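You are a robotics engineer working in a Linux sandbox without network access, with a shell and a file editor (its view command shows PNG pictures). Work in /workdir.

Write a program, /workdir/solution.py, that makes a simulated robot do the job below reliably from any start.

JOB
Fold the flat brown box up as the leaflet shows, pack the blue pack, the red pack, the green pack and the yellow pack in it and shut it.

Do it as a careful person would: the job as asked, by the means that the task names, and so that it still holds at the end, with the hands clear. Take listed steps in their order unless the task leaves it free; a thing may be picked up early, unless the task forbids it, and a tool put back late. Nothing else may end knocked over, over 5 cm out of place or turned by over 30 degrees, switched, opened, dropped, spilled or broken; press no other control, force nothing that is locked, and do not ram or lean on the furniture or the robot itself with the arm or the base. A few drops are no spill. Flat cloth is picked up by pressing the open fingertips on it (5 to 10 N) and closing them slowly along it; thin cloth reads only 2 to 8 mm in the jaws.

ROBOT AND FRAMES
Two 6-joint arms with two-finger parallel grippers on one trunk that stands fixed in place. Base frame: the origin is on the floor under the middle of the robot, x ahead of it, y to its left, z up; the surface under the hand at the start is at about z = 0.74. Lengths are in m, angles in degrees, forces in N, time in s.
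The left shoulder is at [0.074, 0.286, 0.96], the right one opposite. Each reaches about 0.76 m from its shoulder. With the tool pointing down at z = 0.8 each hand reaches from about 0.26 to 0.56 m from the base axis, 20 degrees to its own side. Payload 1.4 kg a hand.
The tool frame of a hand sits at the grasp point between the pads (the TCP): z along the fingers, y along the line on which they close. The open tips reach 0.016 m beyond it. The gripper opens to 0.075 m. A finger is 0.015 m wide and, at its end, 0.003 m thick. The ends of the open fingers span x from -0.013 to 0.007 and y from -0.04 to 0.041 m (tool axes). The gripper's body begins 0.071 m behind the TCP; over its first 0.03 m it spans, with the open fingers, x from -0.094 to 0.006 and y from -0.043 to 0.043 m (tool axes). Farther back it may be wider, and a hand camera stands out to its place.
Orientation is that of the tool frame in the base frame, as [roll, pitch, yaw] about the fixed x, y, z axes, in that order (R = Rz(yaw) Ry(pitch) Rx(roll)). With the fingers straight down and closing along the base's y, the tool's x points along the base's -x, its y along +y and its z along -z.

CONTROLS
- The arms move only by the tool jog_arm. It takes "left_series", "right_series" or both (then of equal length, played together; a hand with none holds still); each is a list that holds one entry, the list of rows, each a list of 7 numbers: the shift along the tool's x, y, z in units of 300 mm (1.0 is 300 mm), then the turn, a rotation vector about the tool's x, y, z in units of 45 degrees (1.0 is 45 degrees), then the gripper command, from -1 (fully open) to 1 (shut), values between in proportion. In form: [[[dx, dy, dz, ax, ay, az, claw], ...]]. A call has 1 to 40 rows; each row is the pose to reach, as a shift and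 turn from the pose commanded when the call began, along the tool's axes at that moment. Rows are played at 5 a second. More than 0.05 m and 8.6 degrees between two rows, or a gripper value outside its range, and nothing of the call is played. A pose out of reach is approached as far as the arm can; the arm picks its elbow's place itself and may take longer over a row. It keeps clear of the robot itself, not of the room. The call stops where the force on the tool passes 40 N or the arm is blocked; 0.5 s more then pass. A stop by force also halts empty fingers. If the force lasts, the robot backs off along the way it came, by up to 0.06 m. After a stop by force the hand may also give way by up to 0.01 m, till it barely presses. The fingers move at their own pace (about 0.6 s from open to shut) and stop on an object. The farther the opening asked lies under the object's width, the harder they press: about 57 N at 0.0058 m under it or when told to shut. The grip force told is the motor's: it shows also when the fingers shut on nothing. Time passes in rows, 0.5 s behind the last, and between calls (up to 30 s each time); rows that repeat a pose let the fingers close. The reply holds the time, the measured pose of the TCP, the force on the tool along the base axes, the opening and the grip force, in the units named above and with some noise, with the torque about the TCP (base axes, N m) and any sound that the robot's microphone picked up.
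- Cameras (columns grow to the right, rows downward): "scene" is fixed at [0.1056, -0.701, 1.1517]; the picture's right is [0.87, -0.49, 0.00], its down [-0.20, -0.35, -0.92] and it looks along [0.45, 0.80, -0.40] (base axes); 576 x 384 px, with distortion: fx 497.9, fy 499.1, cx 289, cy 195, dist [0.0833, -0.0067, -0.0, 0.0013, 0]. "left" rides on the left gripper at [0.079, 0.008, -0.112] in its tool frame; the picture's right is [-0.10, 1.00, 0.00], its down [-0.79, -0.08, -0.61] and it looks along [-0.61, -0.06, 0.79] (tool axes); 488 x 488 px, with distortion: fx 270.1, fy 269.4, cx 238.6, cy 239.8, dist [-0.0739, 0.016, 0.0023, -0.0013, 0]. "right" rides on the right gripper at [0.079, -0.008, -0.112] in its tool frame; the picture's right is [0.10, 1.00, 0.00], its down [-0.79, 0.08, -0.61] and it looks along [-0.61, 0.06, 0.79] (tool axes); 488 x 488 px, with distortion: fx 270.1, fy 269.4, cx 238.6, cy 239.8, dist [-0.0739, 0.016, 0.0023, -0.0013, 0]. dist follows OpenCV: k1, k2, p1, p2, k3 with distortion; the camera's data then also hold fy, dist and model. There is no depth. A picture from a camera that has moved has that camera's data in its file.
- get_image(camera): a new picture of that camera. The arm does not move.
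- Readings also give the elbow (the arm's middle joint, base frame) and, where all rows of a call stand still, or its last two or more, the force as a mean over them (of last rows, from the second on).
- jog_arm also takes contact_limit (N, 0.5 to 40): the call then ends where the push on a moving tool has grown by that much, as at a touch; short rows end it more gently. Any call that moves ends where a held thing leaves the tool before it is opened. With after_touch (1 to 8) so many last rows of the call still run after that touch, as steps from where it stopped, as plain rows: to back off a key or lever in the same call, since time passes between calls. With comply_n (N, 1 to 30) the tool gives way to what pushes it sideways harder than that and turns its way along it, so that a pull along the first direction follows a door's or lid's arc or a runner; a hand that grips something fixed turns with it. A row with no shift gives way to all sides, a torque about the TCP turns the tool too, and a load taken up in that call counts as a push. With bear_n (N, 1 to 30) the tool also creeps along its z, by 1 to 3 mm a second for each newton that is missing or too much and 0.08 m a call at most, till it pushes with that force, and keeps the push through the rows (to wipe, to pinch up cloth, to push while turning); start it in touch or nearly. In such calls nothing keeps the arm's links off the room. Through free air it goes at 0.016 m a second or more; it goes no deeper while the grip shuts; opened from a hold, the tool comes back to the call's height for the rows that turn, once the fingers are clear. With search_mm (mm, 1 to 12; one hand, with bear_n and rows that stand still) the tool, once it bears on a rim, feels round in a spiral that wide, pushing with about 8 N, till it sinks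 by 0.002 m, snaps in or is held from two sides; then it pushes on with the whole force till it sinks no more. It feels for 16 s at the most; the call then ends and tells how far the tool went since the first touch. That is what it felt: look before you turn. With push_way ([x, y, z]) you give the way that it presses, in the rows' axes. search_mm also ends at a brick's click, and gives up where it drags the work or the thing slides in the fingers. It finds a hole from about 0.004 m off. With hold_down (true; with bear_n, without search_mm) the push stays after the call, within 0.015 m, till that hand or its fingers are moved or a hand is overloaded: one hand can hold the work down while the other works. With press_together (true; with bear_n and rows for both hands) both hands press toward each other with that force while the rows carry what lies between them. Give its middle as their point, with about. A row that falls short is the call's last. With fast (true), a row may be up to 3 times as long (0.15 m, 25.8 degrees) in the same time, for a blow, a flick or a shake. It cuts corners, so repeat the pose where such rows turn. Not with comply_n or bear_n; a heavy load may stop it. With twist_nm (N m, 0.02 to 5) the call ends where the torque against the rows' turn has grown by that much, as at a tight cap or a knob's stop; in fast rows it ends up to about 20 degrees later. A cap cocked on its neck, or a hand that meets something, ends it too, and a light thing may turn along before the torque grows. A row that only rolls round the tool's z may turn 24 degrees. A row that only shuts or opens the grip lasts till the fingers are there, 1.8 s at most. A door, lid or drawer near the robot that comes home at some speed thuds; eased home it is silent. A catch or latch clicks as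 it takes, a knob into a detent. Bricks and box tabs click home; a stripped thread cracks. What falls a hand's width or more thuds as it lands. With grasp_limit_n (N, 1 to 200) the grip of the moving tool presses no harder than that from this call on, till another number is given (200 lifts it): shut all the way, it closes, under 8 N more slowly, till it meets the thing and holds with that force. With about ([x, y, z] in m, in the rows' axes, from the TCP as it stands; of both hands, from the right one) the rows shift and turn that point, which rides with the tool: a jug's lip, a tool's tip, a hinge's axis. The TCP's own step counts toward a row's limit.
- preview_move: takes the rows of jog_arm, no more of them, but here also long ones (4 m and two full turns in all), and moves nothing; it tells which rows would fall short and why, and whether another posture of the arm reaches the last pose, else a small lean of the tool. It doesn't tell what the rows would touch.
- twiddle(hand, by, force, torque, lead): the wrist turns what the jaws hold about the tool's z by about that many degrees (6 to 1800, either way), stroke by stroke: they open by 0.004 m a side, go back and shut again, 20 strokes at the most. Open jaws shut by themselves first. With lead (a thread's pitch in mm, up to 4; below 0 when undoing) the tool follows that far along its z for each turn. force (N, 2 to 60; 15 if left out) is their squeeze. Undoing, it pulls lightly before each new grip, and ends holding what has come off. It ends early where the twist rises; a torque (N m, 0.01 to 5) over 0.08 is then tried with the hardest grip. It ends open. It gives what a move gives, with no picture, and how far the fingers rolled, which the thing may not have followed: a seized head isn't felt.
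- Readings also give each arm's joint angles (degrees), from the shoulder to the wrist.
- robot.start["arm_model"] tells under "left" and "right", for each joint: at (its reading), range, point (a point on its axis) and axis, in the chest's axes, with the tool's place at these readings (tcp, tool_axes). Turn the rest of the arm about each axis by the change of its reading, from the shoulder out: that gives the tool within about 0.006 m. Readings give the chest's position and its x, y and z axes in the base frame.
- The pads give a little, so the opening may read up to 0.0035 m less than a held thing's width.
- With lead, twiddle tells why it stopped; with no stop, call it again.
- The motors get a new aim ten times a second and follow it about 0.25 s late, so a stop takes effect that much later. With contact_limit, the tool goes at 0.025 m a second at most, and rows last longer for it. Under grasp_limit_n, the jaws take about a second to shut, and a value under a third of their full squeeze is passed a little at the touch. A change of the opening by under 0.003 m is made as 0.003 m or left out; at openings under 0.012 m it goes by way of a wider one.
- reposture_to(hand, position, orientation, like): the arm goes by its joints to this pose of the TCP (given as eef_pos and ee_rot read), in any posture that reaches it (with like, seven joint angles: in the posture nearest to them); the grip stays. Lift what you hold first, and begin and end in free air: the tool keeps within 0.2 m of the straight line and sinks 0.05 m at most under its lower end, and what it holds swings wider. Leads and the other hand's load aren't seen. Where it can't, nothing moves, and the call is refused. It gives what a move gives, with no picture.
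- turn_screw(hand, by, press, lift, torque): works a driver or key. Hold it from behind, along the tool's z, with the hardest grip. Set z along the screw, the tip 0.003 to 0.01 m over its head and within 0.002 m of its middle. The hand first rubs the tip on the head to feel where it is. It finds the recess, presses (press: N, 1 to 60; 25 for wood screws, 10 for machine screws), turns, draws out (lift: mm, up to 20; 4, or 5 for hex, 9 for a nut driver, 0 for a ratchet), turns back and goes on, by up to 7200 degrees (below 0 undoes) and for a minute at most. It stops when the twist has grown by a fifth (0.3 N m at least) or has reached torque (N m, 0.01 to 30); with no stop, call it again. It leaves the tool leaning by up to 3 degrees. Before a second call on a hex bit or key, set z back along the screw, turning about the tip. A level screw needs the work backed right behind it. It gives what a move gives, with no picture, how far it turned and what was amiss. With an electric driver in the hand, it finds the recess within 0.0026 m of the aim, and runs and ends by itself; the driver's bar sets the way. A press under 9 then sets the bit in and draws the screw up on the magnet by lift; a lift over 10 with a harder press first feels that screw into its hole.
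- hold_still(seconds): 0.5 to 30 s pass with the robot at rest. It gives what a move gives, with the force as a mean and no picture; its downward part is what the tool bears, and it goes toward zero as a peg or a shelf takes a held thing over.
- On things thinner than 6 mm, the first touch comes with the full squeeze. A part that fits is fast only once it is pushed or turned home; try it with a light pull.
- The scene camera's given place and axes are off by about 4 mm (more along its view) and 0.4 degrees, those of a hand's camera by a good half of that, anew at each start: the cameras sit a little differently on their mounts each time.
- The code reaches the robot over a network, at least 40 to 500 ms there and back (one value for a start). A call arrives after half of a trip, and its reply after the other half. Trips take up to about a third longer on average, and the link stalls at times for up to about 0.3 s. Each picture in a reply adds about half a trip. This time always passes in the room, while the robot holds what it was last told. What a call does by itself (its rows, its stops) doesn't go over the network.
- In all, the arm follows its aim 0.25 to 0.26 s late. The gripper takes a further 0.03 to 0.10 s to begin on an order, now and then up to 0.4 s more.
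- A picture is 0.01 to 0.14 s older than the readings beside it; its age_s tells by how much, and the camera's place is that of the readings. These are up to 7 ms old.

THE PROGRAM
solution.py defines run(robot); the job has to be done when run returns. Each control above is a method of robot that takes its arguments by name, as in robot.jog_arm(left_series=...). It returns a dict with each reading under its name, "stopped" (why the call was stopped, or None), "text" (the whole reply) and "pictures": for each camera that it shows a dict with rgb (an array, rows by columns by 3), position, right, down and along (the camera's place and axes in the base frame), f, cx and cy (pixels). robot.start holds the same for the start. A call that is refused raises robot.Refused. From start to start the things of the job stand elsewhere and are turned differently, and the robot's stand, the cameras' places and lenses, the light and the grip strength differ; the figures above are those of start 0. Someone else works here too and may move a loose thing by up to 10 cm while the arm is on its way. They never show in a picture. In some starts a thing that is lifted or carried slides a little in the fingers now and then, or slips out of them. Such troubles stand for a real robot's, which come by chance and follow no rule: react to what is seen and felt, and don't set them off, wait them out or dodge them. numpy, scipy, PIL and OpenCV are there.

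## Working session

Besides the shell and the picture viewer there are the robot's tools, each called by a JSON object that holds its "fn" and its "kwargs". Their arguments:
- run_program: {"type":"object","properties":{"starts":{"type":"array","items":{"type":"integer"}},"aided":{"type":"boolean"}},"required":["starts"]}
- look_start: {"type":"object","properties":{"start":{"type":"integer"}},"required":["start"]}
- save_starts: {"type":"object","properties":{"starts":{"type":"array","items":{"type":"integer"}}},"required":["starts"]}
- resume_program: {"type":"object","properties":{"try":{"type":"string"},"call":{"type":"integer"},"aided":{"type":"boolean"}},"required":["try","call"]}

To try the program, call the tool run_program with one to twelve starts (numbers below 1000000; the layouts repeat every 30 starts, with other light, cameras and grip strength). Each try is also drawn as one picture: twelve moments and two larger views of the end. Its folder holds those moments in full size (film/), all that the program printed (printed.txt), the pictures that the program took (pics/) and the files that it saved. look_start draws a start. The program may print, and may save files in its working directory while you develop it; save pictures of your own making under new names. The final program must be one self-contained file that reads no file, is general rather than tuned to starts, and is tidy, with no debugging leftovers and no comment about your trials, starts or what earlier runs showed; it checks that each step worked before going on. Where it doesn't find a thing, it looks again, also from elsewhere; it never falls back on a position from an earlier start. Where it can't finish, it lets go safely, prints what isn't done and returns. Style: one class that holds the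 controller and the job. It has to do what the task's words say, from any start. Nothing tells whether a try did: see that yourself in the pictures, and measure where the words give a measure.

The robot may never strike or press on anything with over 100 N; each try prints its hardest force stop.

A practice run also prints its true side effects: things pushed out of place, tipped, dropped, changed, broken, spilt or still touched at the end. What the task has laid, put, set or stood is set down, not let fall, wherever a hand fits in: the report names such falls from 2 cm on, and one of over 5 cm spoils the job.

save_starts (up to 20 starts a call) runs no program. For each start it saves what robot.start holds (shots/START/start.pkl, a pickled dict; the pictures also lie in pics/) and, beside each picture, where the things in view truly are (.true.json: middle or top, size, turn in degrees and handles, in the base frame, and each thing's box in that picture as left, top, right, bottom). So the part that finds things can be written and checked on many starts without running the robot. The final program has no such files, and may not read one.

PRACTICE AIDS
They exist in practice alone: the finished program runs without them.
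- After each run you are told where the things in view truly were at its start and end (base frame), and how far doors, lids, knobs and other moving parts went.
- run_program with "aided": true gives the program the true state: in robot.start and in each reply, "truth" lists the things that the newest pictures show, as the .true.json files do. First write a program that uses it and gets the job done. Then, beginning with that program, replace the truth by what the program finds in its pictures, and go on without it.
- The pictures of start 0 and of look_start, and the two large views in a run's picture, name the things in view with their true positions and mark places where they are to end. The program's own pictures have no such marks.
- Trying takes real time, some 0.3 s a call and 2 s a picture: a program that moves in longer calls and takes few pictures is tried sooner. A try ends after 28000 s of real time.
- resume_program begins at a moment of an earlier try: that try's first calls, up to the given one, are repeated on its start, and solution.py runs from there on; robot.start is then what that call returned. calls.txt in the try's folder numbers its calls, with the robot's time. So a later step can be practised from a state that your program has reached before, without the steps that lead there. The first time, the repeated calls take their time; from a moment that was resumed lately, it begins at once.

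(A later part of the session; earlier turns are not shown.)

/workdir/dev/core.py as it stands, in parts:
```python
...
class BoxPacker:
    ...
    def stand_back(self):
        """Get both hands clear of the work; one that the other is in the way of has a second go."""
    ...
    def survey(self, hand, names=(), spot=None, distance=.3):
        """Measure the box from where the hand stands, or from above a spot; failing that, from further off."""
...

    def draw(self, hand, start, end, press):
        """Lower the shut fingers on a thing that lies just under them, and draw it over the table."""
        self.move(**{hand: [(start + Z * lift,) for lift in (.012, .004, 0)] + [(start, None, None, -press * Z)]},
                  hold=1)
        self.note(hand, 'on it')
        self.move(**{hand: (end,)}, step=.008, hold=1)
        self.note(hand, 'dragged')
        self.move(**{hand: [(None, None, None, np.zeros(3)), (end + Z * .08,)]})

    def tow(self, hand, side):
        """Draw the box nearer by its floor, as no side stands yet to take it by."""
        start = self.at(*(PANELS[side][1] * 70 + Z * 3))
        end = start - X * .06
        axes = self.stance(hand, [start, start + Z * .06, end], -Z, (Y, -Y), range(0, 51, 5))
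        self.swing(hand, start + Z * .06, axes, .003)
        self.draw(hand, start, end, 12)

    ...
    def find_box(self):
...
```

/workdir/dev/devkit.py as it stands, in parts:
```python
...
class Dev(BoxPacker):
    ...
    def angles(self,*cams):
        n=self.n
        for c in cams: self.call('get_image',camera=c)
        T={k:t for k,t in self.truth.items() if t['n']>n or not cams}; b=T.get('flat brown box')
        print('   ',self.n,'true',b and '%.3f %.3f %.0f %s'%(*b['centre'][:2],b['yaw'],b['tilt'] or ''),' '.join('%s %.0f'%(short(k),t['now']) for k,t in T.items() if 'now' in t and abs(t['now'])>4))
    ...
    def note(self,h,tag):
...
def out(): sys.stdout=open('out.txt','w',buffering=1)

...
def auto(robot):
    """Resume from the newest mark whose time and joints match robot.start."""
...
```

{"fn": "resume_program", "kwargs": {"try": "091_start45", "call": 125, "aided": true}}

```text
start 45: the program ran to its end; ended at 499 s after 107 calls; force stops 2, the hardest at 40 N; side effects: none; picture: runs/092_start45/film.png
truly, at the start (base frame, m): flat brown box middle [0.418, 0.19, 0.741], turned 30.0 degrees; blue pack middle [0.526, -0.249, 0.755], turned 129.0 degrees; flat brown box inside top [0.418, 0.192, 0.743], turned 30.0 degrees; red pack middle [0.485, -0.134, 0.754], turned 3.0 degrees; green pack middle [0.481, -0.062, 0.75], turned 47.0 degrees; yellow pack middle [0.334, -0.028, 0.749], turned 82.0 degrees; flat brown box left side middle [0.315, 0.131, 0.741], turned to 0.0 degrees (shut 90.0, open 0.0); flat brown box left back ear middle [0.267, 0.215, 0.741], turned to 0.0 degrees (shut 90.0, open 0.0); flat brown box left front ear middle [0.364, 0.045, 0.741], turned to -0.0 degrees (shut 90.0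, open 0.0); flat brown box back wall middle [0.37, 0.274, 0.741], turned to -0.0 degrees (shut 90.0, open 0.0); flat brown box front wall middle [0.466, 0.106, 0.741], turned to -0.0 degrees (shut 90.0, open 0.0); flat brown box left lid wing middle [0.229, 0.302, 0.741], turned to 0.0 degrees (shut 90.0, open 0.0); flat brown box wall top middle [0.479, 0.083, 0.741], turned to -0.0 degrees (shut 90.0, open 0.0); flat brown box inner wall middle [0.492, 0.061, 0.741], turned to 0.0 degrees (shut 90.0, open 0.0); flat brown box lid middle [0.325, 0.354, 0.741], turned to 0.0 degrees (shut 90.0, open 0.0); flat brown box right side middle [0.522, 0.249, 0.741], turned to 0.0 degrees (shut 90.0, open 0.0)
truly, at the end (base frame, m): flat brown box middle [0.408, 0.301, 0.742], turned -4.0 degrees; blue pack middle [0.526, -0.249, 0.755], turned 129.0 degrees; flat brown box inside top [0.408, 0.303, 0.743], turned -4.0 degrees; red pack middle [0.485, -0.134, 0.754], turned 3.0 degrees; green pack middle [0.481, -0.062, 0.75], turned 47.0 degrees; yellow pack middle [0.334, -0.028, 0.749], turned 82.0 degrees; flat brown box left back ear middle [0.332, 0.378, 0.772], turned to 88.3 degrees (shut 90.0, open 0.0); flat brown box left side middle [0.303, 0.308, 0.763], turned to 68.6 degrees (shut 90.0, open 0.0); flat brown box back wall middle [0.415, 0.398, 0.742], turned to -0.1 degrees (shut 90.0, open 0.0); flat brown box left lid wing middle [0.312, 0.499, 0.742], turned to 0.1 degrees (shut 90.0, open 0.0); flat brown box left front ear middle [0.324, 0.23, 0.773], turned to 77.5 degrees (shut 90.0, open 0.0); flat brown box right back ear middle [0.492, 0.368, 0.77], turned to 86.7 degrees (shut 90.0, open 0.0); flat brown box lid middle [0.421, 0.489, 0.741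], turned to 0.0 degrees (shut 90.0, open 0.0); flat brown box right side middle [0.511, 0.294, 0.763], turned to 72.8 degrees (shut 90.0, open 0.0); flat brown box right front ear middle [0.479, 0.218, 0.771], turned to 75.5 degrees (shut 90.0, open 0.0); flat brown box lid flap middle [0.427, 0.576, 0.742], turned to 0.0 degrees (shut 90.0, open 0.0)
truly, parts that move: flat brown box left side turns from 90 (shut) to 0 (open) degrees: 0 at the start, 0 to 146.6 on the way, 68.6 at the end; flat brown box left back ear turns from 90 (shut) to 0 (open) degrees: 0 at the start, -23.1 to 156.3 on the way, 88.3 at the end; flat brown box left front ear turns from 90 (shut) to 0 (open) degrees: -0 at the start, -22.8 to 130.2 on the way, 77.5 at the end; flat brown box back wall turns from 90 (shut) to 0 (open) degrees: -0 at the start, -0.1 to 0.9 on the way, -0.1 at the end; flat brown box front wall turns from 90 (shut) to 0 (open) degrees: -0 at the start, -0.1 to 0.3 on the way, 0 at the end; flat brown box left lid wing turns from 90 (shut) to 0 (open) degrees: 0 at the start, 0 to 0.1 on the way, 0.1 at the end; flat brown box wall top turns from 90 (shut) to 0 (open) degrees: -0 at the start, -0 to 0.4 on the way, 0.4 at the end; flat brown box inner wall turns from 90 (shut) to 0 (open) degrees: 0 at the start, 0 to 0 on the way, -0 at the end
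```

{"fn": "resume_program", "kwargs": {"try": "091_start57", "call": 55, "aided": true}}

```text
start 57: the program ran to its end; ended at 252 s after 69 calls; force stops 1, the hardest at 44 N; side effects: none; picture: runs/093_start57/film.png
truly, at the start (base frame, m): flat brown box middle [0.514, 0.248, 0.741], turned -11.0 degrees; blue pack middle [0.428, 0.04, 0.755], turned -4.0 degrees; flat brown box inside top [0.514, 0.249, 0.743], turned -11.0 degrees; red pack middle [0.493, -0.21, 0.754], turned 166.0 degrees; green pack middle [0.577, -0.01, 0.75], turned 101.0 degrees; yellow pack middle [0.672, -0.054, 0.749], turned -38.0 degrees; flat brown box left front ear middle [0.377, 0.174, 0.741], turned to -0.0 degrees (shut 90.0, open 0.0); flat brown box left side middle [0.397, 0.271, 0.741], turned to 0.0 degrees (shut 90.0, open 0.0); flat brown box inner wall middle [0.485, 0.103, 0.741], turned to 0.0 degrees (shut 90.0, open 0.0); flat brown box wall top middle [0.489, 0.127, 0.741], turned to -0.0 degrees (shut 90.0, open 0.0); flat brown box front wall middle [0.495, 0.153, 0.741], turned to -0.0 degrees (shut 90.0, open 0.0); flat brown box left back ear middle [0.416, 0.365, 0.741], turned to 0.0 degrees (shut 90.0, open 0.0); flat brown box back wall middle [0.532, 0.343, 0.741], turned to -0.0 degrees (shut 90.0, open 0.0); flat brown box right front ear middle [0.611, 0.127, 0.741], turned to -0.0 degrees (shut 90.0, open 0.0); flat brown box right side middle [0.63, 0.224, 0.741], turned to 0.0 degrees (shut 90.0, open 0.0); flat brown box left lid wing middle [0.444, 0.457, 0.741], turned to 0.0 degrees (shut 90.0, open 0.0)
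truly, at the end (base frame, m): flat brown box middle [0.4, 0.292, 0.742], turned -2.0 degrees; blue pack middle [0.428, 0.04, 0.755], turned -4.0 degrees; flat brown box inside top [0.4, 0.294, 0.743], turned -2.0 degrees; red pack middle [0.493, -0.21, 0.754], turned 166.0 degrees; green pack middle [0.577, -0.01, 0.75], turned 101.0 degrees; yellow pack middle [0.672, -0.054, 0.749], turned -38.0 degrees; flat brown box left back ear middle [0.301, 0.391, 0.764], turned to -10.9 degrees (shut 90.0, open 0.0); flat brown box left side middle [0.303, 0.296, 0.764], turned to 86.4 degrees (shut 90.0, open 0.0); flat brown box back wall middle [0.404, 0.389, 0.742], turned to 0.0 degrees (shut 90.0, open 0.0); flat brown box left lid wing middle [0.299, 0.487, 0.742], turned to 0.1 degrees (shut 90.0, open 0.0); flat brown box lid middle [0.408, 0.48, 0.742], turned to -0.0 degrees (shut 90.0, open 0.0); flat brown box right back ear middle [0.505, 0.384, 0.763], turned to -4.7 degrees (shut 90.0, open 0.0); flat brown box left front ear middle [0.293, 0.197, 0.764], turned to -10.6 degrees (shut 90.0, open 0.0); flat brown box right side middle [0.5, 0.288, 0.764], turned to 82.7 degrees (shut 90.0, open 0.0); flat brown box lid flap middle [0.411, 0.567, 0.742], turned to 0.0 degrees (shut 90.0, open 0.0); flat brown box front wall middle [0.397, 0.195, 0.742], turned to 0.1 degrees (shut 90.0, open 0.0)
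truly, parts that move: flat brown box left front ear turns from 90 (shut) to 0 (open) degrees: -0 at the start, -29.7 to -0 on the way, -10.6 at the end; flat brown box left side turns from 90 (shut) to 0 (open) degrees: 0 at the start, 0 to 149.3 on the way, 86.4 at the end; flat brown box inner wall turns from 90 (shut) to 0 (open) degrees: 0 at the start, 0 to 0 on the way, -0 at the end; flat brown box wall top turns from 90 (shut) to 0 (open) degrees: -0 at the start, -0 to -0 on the way, 0 at the end; flat brown box front wall turns from 90 (shut) to 0 (open) degrees: -0 at the start, -0 to 0.3 on the way, 0.1 at the end; flat brown box left back ear turns from 90 (shut) to 0 (open) degrees: 0 at the start, -30 to 0 on the way, -10.9 at the end; flat brown box back wall turns from 90 (shut) to 0 (open) degrees: -0 at the start, -0 to 0.1 on the way, 0 at the end; flat brown box right front ear turns from 90 (shut) to 0 (open) degrees: -0 at the start, -16.7 to -0 on the way, -4.5 at the end
```

{"fn": "resume_program", "kwargs": {"try": "091_start50", "call": 417, "aided": true}}

```text
start 50: the program ran to its end; ended at 939 s after 30 calls; force stops 4, the hardest at 58 N; side effects: none; picture: runs/094_start50/film.png
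truly, at the start (base frame, m): flat brown box middle [0.465, 0.172, 0.741], turned -16.0 degrees; blue pack middle [0.659, -0.071, 0.755], turned -72.0 degrees; flat brown box inside top [0.465, 0.174, 0.743], turned -16.0 degrees; red pack middle [0.442, -0.049, 0.754], turned -20.0 degrees; green pack middle [0.506, -0.128, 0.75], turned -161.0 degrees; yellow pack middle [0.456, -0.197, 0.749], turned -112.0 degrees; flat brown box left front ear middle [0.323, 0.109, 0.741], turned to -0.0 degrees (shut 90.0, open 0.0); flat brown box left side middle [0.35, 0.205, 0.741], turned to 0.0 degrees (shut 90.0, open 0.0); flat brown box front wall middle [0.438, 0.079, 0.741], turned to -0.0 degrees (shut 90.0, open 0.0); flat brown box wall top middle [0.431, 0.054, 0.741], turned to -0.0 degrees (shut 90.0, open 0.0); flat brown box inner wall middle [0.424, 0.03, 0.741], turned to 0.0 degrees (shut 90.0, open 0.0); flat brown box left back ear middle [0.377, 0.297, 0.741], turned to 0.0 degrees (shut 90.0, open 0.0); flat brown box back wall middle [0.492, 0.265, 0.741], turned to -0.0 degrees (shut 90.0, open 0.0); flat brown box right front ear middle [0.552, 0.044, 0.741], turned to -0.0 degrees (shut 90.0, open 0.0); flat brown box right side middle [0.58, 0.139, 0.741], turned to 0.0 degrees (shut 90.0, open 0.0); flat brown box left lid wing middle [0.413, 0.386, 0.741], turned to 0.0 degrees (shut 90.0, open 0.0)
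truly, at the end (base frame, m): flat brown box middle [0.418, 0.195, 0.741], turned 1.0 degrees; blue pack middle [0.45, 0.173, 0.758], turned 1.0 degrees; flat brown box inside top [0.418, 0.196, 0.743], turned 1.0 degrees; red pack middle [0.43, -0.337, 0.754], turned -19.0 degrees; green pack middle [0.562, -0.249, 0.75], turned -71.0 degrees; yellow pack middle [0.456, -0.197, 0.749], turned -112.0 degrees; flat brown box lid flap middle [0.415, 0.4, 0.88], turned to 67.4 degrees (shut 90.0, open 0.0); flat brown box left lid wing middle [0.327, 0.344, 0.831], turned to 100.9 degrees (shut 90.0, open 0.0); flat brown box lid middle [0.416, 0.354, 0.817], turned to 0.2 degrees (shut 90.0, open 0.0); flat brown box right lid wing middle [0.507, 0.346, 0.832], turned to 91.5 degrees (shut 90.0, open 0.0); flat brown box left back ear middle [0.345, 0.264, 0.765], turned to 91.4 degrees (shut 90.0, open 0.0); flat brown box back wall middle [0.417, 0.286, 0.756], turned to 41.2 degrees (shut 90.0, open 0.0); flat brown box left side middle [0.321, 0.193, 0.764], turned to 88.5 degrees (shut 90.0, open 0.0); flat brown box right back ear middle [0.488, 0.267, 0.764], turned to 87.5 degrees (shut 90.0, open 0.0); flat brown box wall top middle [0.419, 0.124, 0.787], turned to 77.9 degrees (shut 90.0, open 0.0); flat brown box left front ear middle [0.35, 0.123, 0.765], turned to 89.9 degrees (shut 90.0, open 0.0)
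truly, parts that move: flat brown box left front ear turns from 90 (shut) to 0 (open) degrees: -0 at the start, -26.1 to 138.4 on the way, 89.9 at the end; flat brown box left side turns from 90 (shut) to 0 (open) degrees: 0 at the start, 0 to 147.7 on the way, 88.5 at the end; flat brown box front wall turns from 90 (shut) to 0 (open) degrees: -0 at the start, -0.1 to 91.6 on the way, 89.5 at the end; flat brown box wall top turns from 90 (shut) to 0 (open) degrees: -0 at the start, -0 to 79.7 on the way, 77.9 at the end; flat brown box inner wall turns from 90 (shut) to 0 (open) degrees: 0 at the start, 0 to 122.3 on the way, 100.9 at the end; flat brown box left back ear turns from 90 (shut) to 0 (open) degrees: 0 at the start, -26.5 to 156.2 on the way, 91.4 at the end; flat brown box back wall turns from 90 (shut) to 0 (open) degrees: -0 at the start, -0.1 to 90.6 on the way, 41.2 at the end; flat brown box right front ear turns from 90 (shut) to 0 (open) degrees: -0 at the start, -19.3 to 137.5 on the way, 89.6 at the end
```

```bash
cd /workdir; for r in 092 093 094; do ./s $r 'TROUBLE|Interrupted|Not done|miss' 170 8; done; cat > solution.py <<'E'
import sys; sys.path.insert(0,'/workdir/dev')
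from devkit import *
def run(robot):
    out(); b=auto(robot); b.spy='dragged'
    b.find_box(); b.angles('scene')
    b.tow('left','left side'); b.survey('left',['left side']); b.note('left','measured'); b.stand_back()
E
```

```text
## runs/092_start45
 TROUBLE 197 a move was cut short: stopped in row 27 (left hand): the force on the tool passed its limit at 40 N (the readings are from after the stop); the commanded pos
## runs/093_start57
## runs/094_start50
 419 blue miss 0.76 [ 0.6562 -0.0744] 105 0.031 ('true', [0.659, -0.071, 0.755], 108.0, 0, 'err', array([-2.8, -3.4]))
 427 blue miss 0.93 [ 0.4108 -0.031 ] 71 0.031 ('true', [0.413, -0.028, 0.755], 75.0, 0, 'err', array([-2.2, -3. ]))
 433 blue miss 0.29 [ 0.4156 -0.0291] 76 0.031 ('true', [0.413, -0.028, 0.755], 75.0, 0, 'err', array([ 2.6, -1.1]))
 435 blue miss 0.32 [ 0.4158 -0.0268] 75 0.031 ('true', [0.413, -0.028, 0.755], 75.0, 0, 'err', array([2.8, 1.2]))
 442 blue miss 0.37 [0.4536 0.1737] 1 0.031 ('true', [0.45, 0.173, 0.758], 1.0, 0, 'err', array([3.6, 0.7]))
```

{"fn": "run_program", "kwargs": {"starts": [18], "aided": true}}

```text
start 18: the program crashed; ended at 34 s after 22 calls; force stops 0; side effects: none; picture: runs/095_start18/film.png
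truly, at the start (base frame, m): flat brown box middle [0.534, 0.173, 0.741], turned 43.0 degrees; blue pack middle [0.476, -0.214, 0.755], turned -79.0 degrees; flat brown box inside top [0.533, 0.174, 0.743], turned 43.0 degrees; red pack middle [0.636, -0.15, 0.754], turned -145.0 degrees; green pack middle [0.419, -0.021, 0.75], turned -106.0 degrees; yellow pack middle [0.534, -0.322, 0.749], turned 162.0 degrees; flat brown box left back ear middle [0.381, 0.163, 0.741], turned to 0.0 degrees (shut 90.0, open 0.0); flat brown box left lid wing middle [0.324, 0.24, 0.741], turned to 0.0 degrees (shut 90.0, open 0.0); flat brown box left side middle [0.446, 0.092, 0.741], turned to 0.0 degrees (shut 90.0, open 0.0); flat brown box left front ear middle [0.513, 0.019, 0.741], turned to -0.0 degrees (shut 90.0, open 0.0); flat brown box back wall middle [0.469, 0.244, 0.741], turned to -0.0 degrees (shut 90.0, open 0.0); flat brown box lid middle [0.407, 0.311, 0.741], turned to -0.0 degrees (shut 90.0, open 0.0); flat brown box lid flap middle [0.348, 0.376, 0.741], turned to 0.0 degrees (shut 90.0, open 0.0); flat brown box front wall middle [0.599, 0.101, 0.741], turned to -0.0 degrees (shut 90.0, open 0.0); flat brown box inner wall middle [0.634, 0.064, 0.741], turned to 0.0 degrees (shut 90.0, open 0.0); flat brown box wall top middle [0.617, 0.082, 0.741], turned to -0.0 degrees (shut 90.0, open 0.0)
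truly, at the end (base frame, m): flat brown box middle [0.534, 0.173, 0.741], turned 43.0 degrees; blue pack middle [0.476, -0.214, 0.755], turned -79.0 degrees; flat brown box inside top [0.533, 0.174, 0.743], turned 43.0 degrees; red pack middle [0.636, -0.15, 0.754], turned -145.0 degrees; green pack middle [0.419, -0.021, 0.75], turned -106.0 degrees; yellow pack middle [0.534, -0.322, 0.749], turned 162.0 degrees; flat brown box left side middle [0.446, 0.092, 0.741], turned to 0.0 degrees (shut 90.0, open 0.0); flat brown box left front ear middle [0.513, 0.019, 0.741], turned to -0.0 degrees (shut 90.0, open 0.0); flat brown box front wall middle [0.599, 0.101, 0.741], turned to -0.0 degrees (shut 90.0, open 0.0); flat brown box left back ear middle [0.381, 0.163, 0.741], turned to 0.0 degrees (shut 90.0, open 0.0); flat brown box back wall middle [0.469, 0.244, 0.741], turned to -0.0 degrees (shut 90.0, open 0.0); flat brown box wall top middle [0.617, 0.082, 0.741], turned to -0.0 degrees (shut 90.0, open 0.0); flat brown box inner wall middle [0.634, 0.064, 0.741], turned to 0.0 degrees (shut 90.0, open 0.0); flat brown box right side middle [0.622, 0.253, 0.741], turned to 0.0 degrees (shut 90.0, open 0.0); flat brown box left lid wing middle [0.324, 0.24, 0.741], turned to 0.0 degrees (shut 90.0, open 0.0); flat brown box lid middle [0.407, 0.311, 0.741], turned to -0.0 degrees (shut 90.0, open 0.0)
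truly, parts that move: flat brown box left back ear turns from 90 (shut) to 0 (open) degrees: 0 at the start, 0 to 0 on the way, 0 at the end; flat brown box left lid wing turns from 90 (shut) to 0 (open) degrees: 0 at the start, 0 to 0 on the way, 0 at the end; flat brown box left side turns from 90 (shut) to 0 (open) degrees: 0 at the start, 0 to 0 on the way, 0 at the end; flat brown box left front ear turns from 90 (shut) to 0 (open) degrees: -0 at the start, -0 to -0 on the way, -0 at the end; flat brown box back wall turns from 90 (shut) to 0 (open) degrees: -0 at the start, -0 to -0 on the way, -0 at the end; flat brown box lid turns from 90 (shut) to 0 (open) degrees: -0 at the start, -0 to -0 on the way, -0 at the end; flat brown box lid flap turns from 90 (shut) to 0 (open) degrees: 0 at the start, 0 to 0 on the way, 0 at the end; flat brown box front wall turns from 90 (shut) to 0 (open) degrees: -0 at the start, -0 to -0 on the way, -0 at the end
Traceback (most recent call last):
  File "solution.py", line 6, in run
    b.tow('left','left side'); b.survey('left',['left side']); b.note('left','measured'); b.stand_back()
    ~~~~~^^^^^^^^^^^^^^^^^^^^
  File "/workdir/dev/core.py", line 1046, in tow
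    self.draw(hand, start, end, 12)
    ~~~~~~~~~^^^^^^^^^^^^^^^^^^^^^^
TypeError: Dev.draw() takes from 2 to 3 positional arguments but 5 were given
```

```bash
cd /workdir; ./t 095_start18 '.' 20 170; ./mk2 '' '' 'top|lifted|squeezed|over|folded|entered|dragged|patted' ''
```

```text
 21 true 0.534 0.173 43 
```

```bash
cd /workdir; sed -i 's/def draw(self, hand, start/def pull(self, hand, start/; s/self\.draw(hand, start/self.pull(hand, start/' dev/core.py; grep -n "pull(" dev/core.py; cat > solution.py <<'E'
import sys; sys.path.insert(0,'/workdir/dev')
from devkit import *
def run(robot):
    out(); b=auto(robot); b.spy='dragged'
    b.find_box(); b.angles('scene')
    b.tow('left','left side'); b.survey('left',['left side']); b.note('left','measured'); b.stand_back()
E
```

```text
1031:    def pull(self, hand, start, end, press):
1046:        self.pull(hand, start, end, 12)
1535:        self.pull(hand, start, end, 5)
```

{"fn": "run_program", "kwargs": {"starts": [18], "aided": true}}

```text
start 18: the program ran to its end; ended at 45 s after 30 calls; force stops 0; side effects: none; picture: runs/096_start18/film.png
truly, at the start (base frame, m): flat brown box middle [0.534, 0.173, 0.741], turned 43.0 degrees; blue pack middle [0.476, -0.214, 0.755], turned -79.0 degrees; flat brown box inside top [0.533, 0.174, 0.743], turned 43.0 degrees; red pack middle [0.636, -0.15, 0.754], turned -145.0 degrees; green pack middle [0.419, -0.021, 0.75], turned -106.0 degrees; yellow pack middle [0.534, -0.322, 0.749], turned 162.0 degrees; flat brown box left back ear middle [0.381, 0.163, 0.741], turned to 0.0 degrees (shut 90.0, open 0.0); flat brown box left lid wing middle [0.324, 0.24, 0.741], turned to 0.0 degrees (shut 90.0, open 0.0); flat brown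 box left side middle [0.446, 0.092, 0.741], turned to 0.0 degrees (shut 90.0, open 0.0); flat brown box left front ear middle [0.513, 0.019, 0.741], turned to -0.0 degrees (shut 90.0, open 0.0); flat brown box back wall middle [0.469, 0.244, 0.741], turned to -0.0 degrees (shut 90.0, open 0.0); flat brown box lid middle [0.407, 0.311, 0.741], turned to -0.0 degrees (shut 90.0, open 0.0); flat brown box lid flap middle [0.348, 0.376, 0.741], turned to 0.0 degrees (shut 90.0, open 0.0); flat brown box front wall middle [0.599, 0.101, 0.741], turned to -0.0 degrees (shut 90.0, open 0.0); flat brown box inner wall middle [0.634, 0.064, 0.741], turned to 0.0 degrees (shut 90.0, open 0.0); flat brown box wall top middle [0.617, 0.082, 0.741], turned to -0.0 degrees (shut 90.0, open 0.0)
truly, at the end (base frame, m): flat brown box middle [0.511, 0.167, 0.742], turned 40.0 degrees; blue pack middle [0.476, -0.214, 0.755], turned -79.0 degrees; flat brown box inside top [0.51, 0.168, 0.743], turned 40.0 degrees; red pack middle [0.636, -0.15, 0.754], turned -145.0 degrees; green pack middle [0.419, -0.021, 0.75], turned -106.0 degrees; yellow pack middle [0.534, -0.322, 0.749], turned 162.0 degrees; flat brown box lid flap middle [0.333, 0.377, 0.741], turned to -0.0 degrees (shut 90.0, open 0.0); flat brown box lid middle [0.389, 0.31, 0.742], turned to -0.0 degrees (shut 90.0, open 0.0); flat brown box right lid wing middle [0.47, 0.383, 0.742], turned to 0.0 degrees (shut 90.0, open 0.0); flat brown box left lid wing middle [0.304, 0.242, 0.742], turned to 0.0 degrees (shut 90.0, open 0.0); flat brown box back wall middle [0.448, 0.241, 0.742], turned to 0.0 degrees (shut 90.0, open 0.0); flat brown box right back ear middle [0.539, 0.317, 0.742], turned to 0.0 degrees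 (shut 90.0, open 0.0); flat brown box left back ear middle [0.358, 0.163, 0.742], turned to 0.0 degrees (shut 90.0, open 0.0); flat brown box right side middle [0.602, 0.244, 0.742], turned to 0.0 degrees (shut 90.0, open 0.0); flat brown box left side middle [0.42, 0.09, 0.742], turned to 0.0 degrees (shut 90.0, open 0.0)
truly, parts that move: flat brown box left back ear turns from 90 (shut) to 0 (open) degrees: 0 at the start, 0 to 0 on the way, 0 at the end; flat brown box left lid wing turns from 90 (shut) to 0 (open) degrees: 0 at the start, 0 to 0 on the way, 0 at the end; flat brown box left side turns from 90 (shut) to 0 (open) degrees: 0 at the start, 0 to 0 on the way, 0 at the end; flat brown box left front ear turns from 90 (shut) to 0 (open) degrees: -0 at the start, -0 to -0 on the way, 0 at the end; flat brown box back wall turns from 90 (shut) to 0 (open) degrees: -0 at the start, -0 to -0 on the way, 0 at the end; flat brown box lid turns from 90 (shut) to 0 (open) degrees: -0 at the start, -0 to -0 on the way, -0 at the end; flat brown box lid flap turns from 90 (shut) to 0 (open) degrees: 0 at the start, 0 to 0 on the way, -0 at the end; flat brown box front wall turns from 90 (shut) to 0 (open) degrees: -0 at the start, -0 to -0 on the way, 0 at the end
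```

```bash
cd /workdir; ./t 096_start18 '.' 20 170; ./mk2 '' '' 'top|lifted|squeezed|over|folded|entered|dragged|patted' ''
```

```text
 21 true 0.534 0.173 43 
on it 23 l tip [-70. 1.6 4.1] err [0. 1.6 1.1] F [-3. 0. 15.] w 2.1 N 0.5
dragged 24 l tip [-80.1 9. 3. ] err [33.8 -31.9 -0. ] F [6. 1. 10.] w 2.1 N 0.1
 25 true 0.525 0.169 42 
 28 true 0.511 0.167 40 
 est [0.94 0.91] [0.507 0.17 ] 41 
```

```bash
cd /workdir; sed -i 's/end = start - X \* .06$/end = start - X * .085/' dev/core.py; grep -n "start - X" dev/core.py; cp dev/core.py dev/core_097.py; cat solution.py
```

```text
1043:        end = start - X * .085
import sys; sys.path.insert(0,'/workdir/dev')
from devkit import *
def run(robot):
    out(); b=auto(robot)
    b.spy='top|lifted|squeezed|over|folded|entered|dragged|patted'; b.begin='' or None; b.until='' or None
    
    b.work(); b.angles('left','scene')
```

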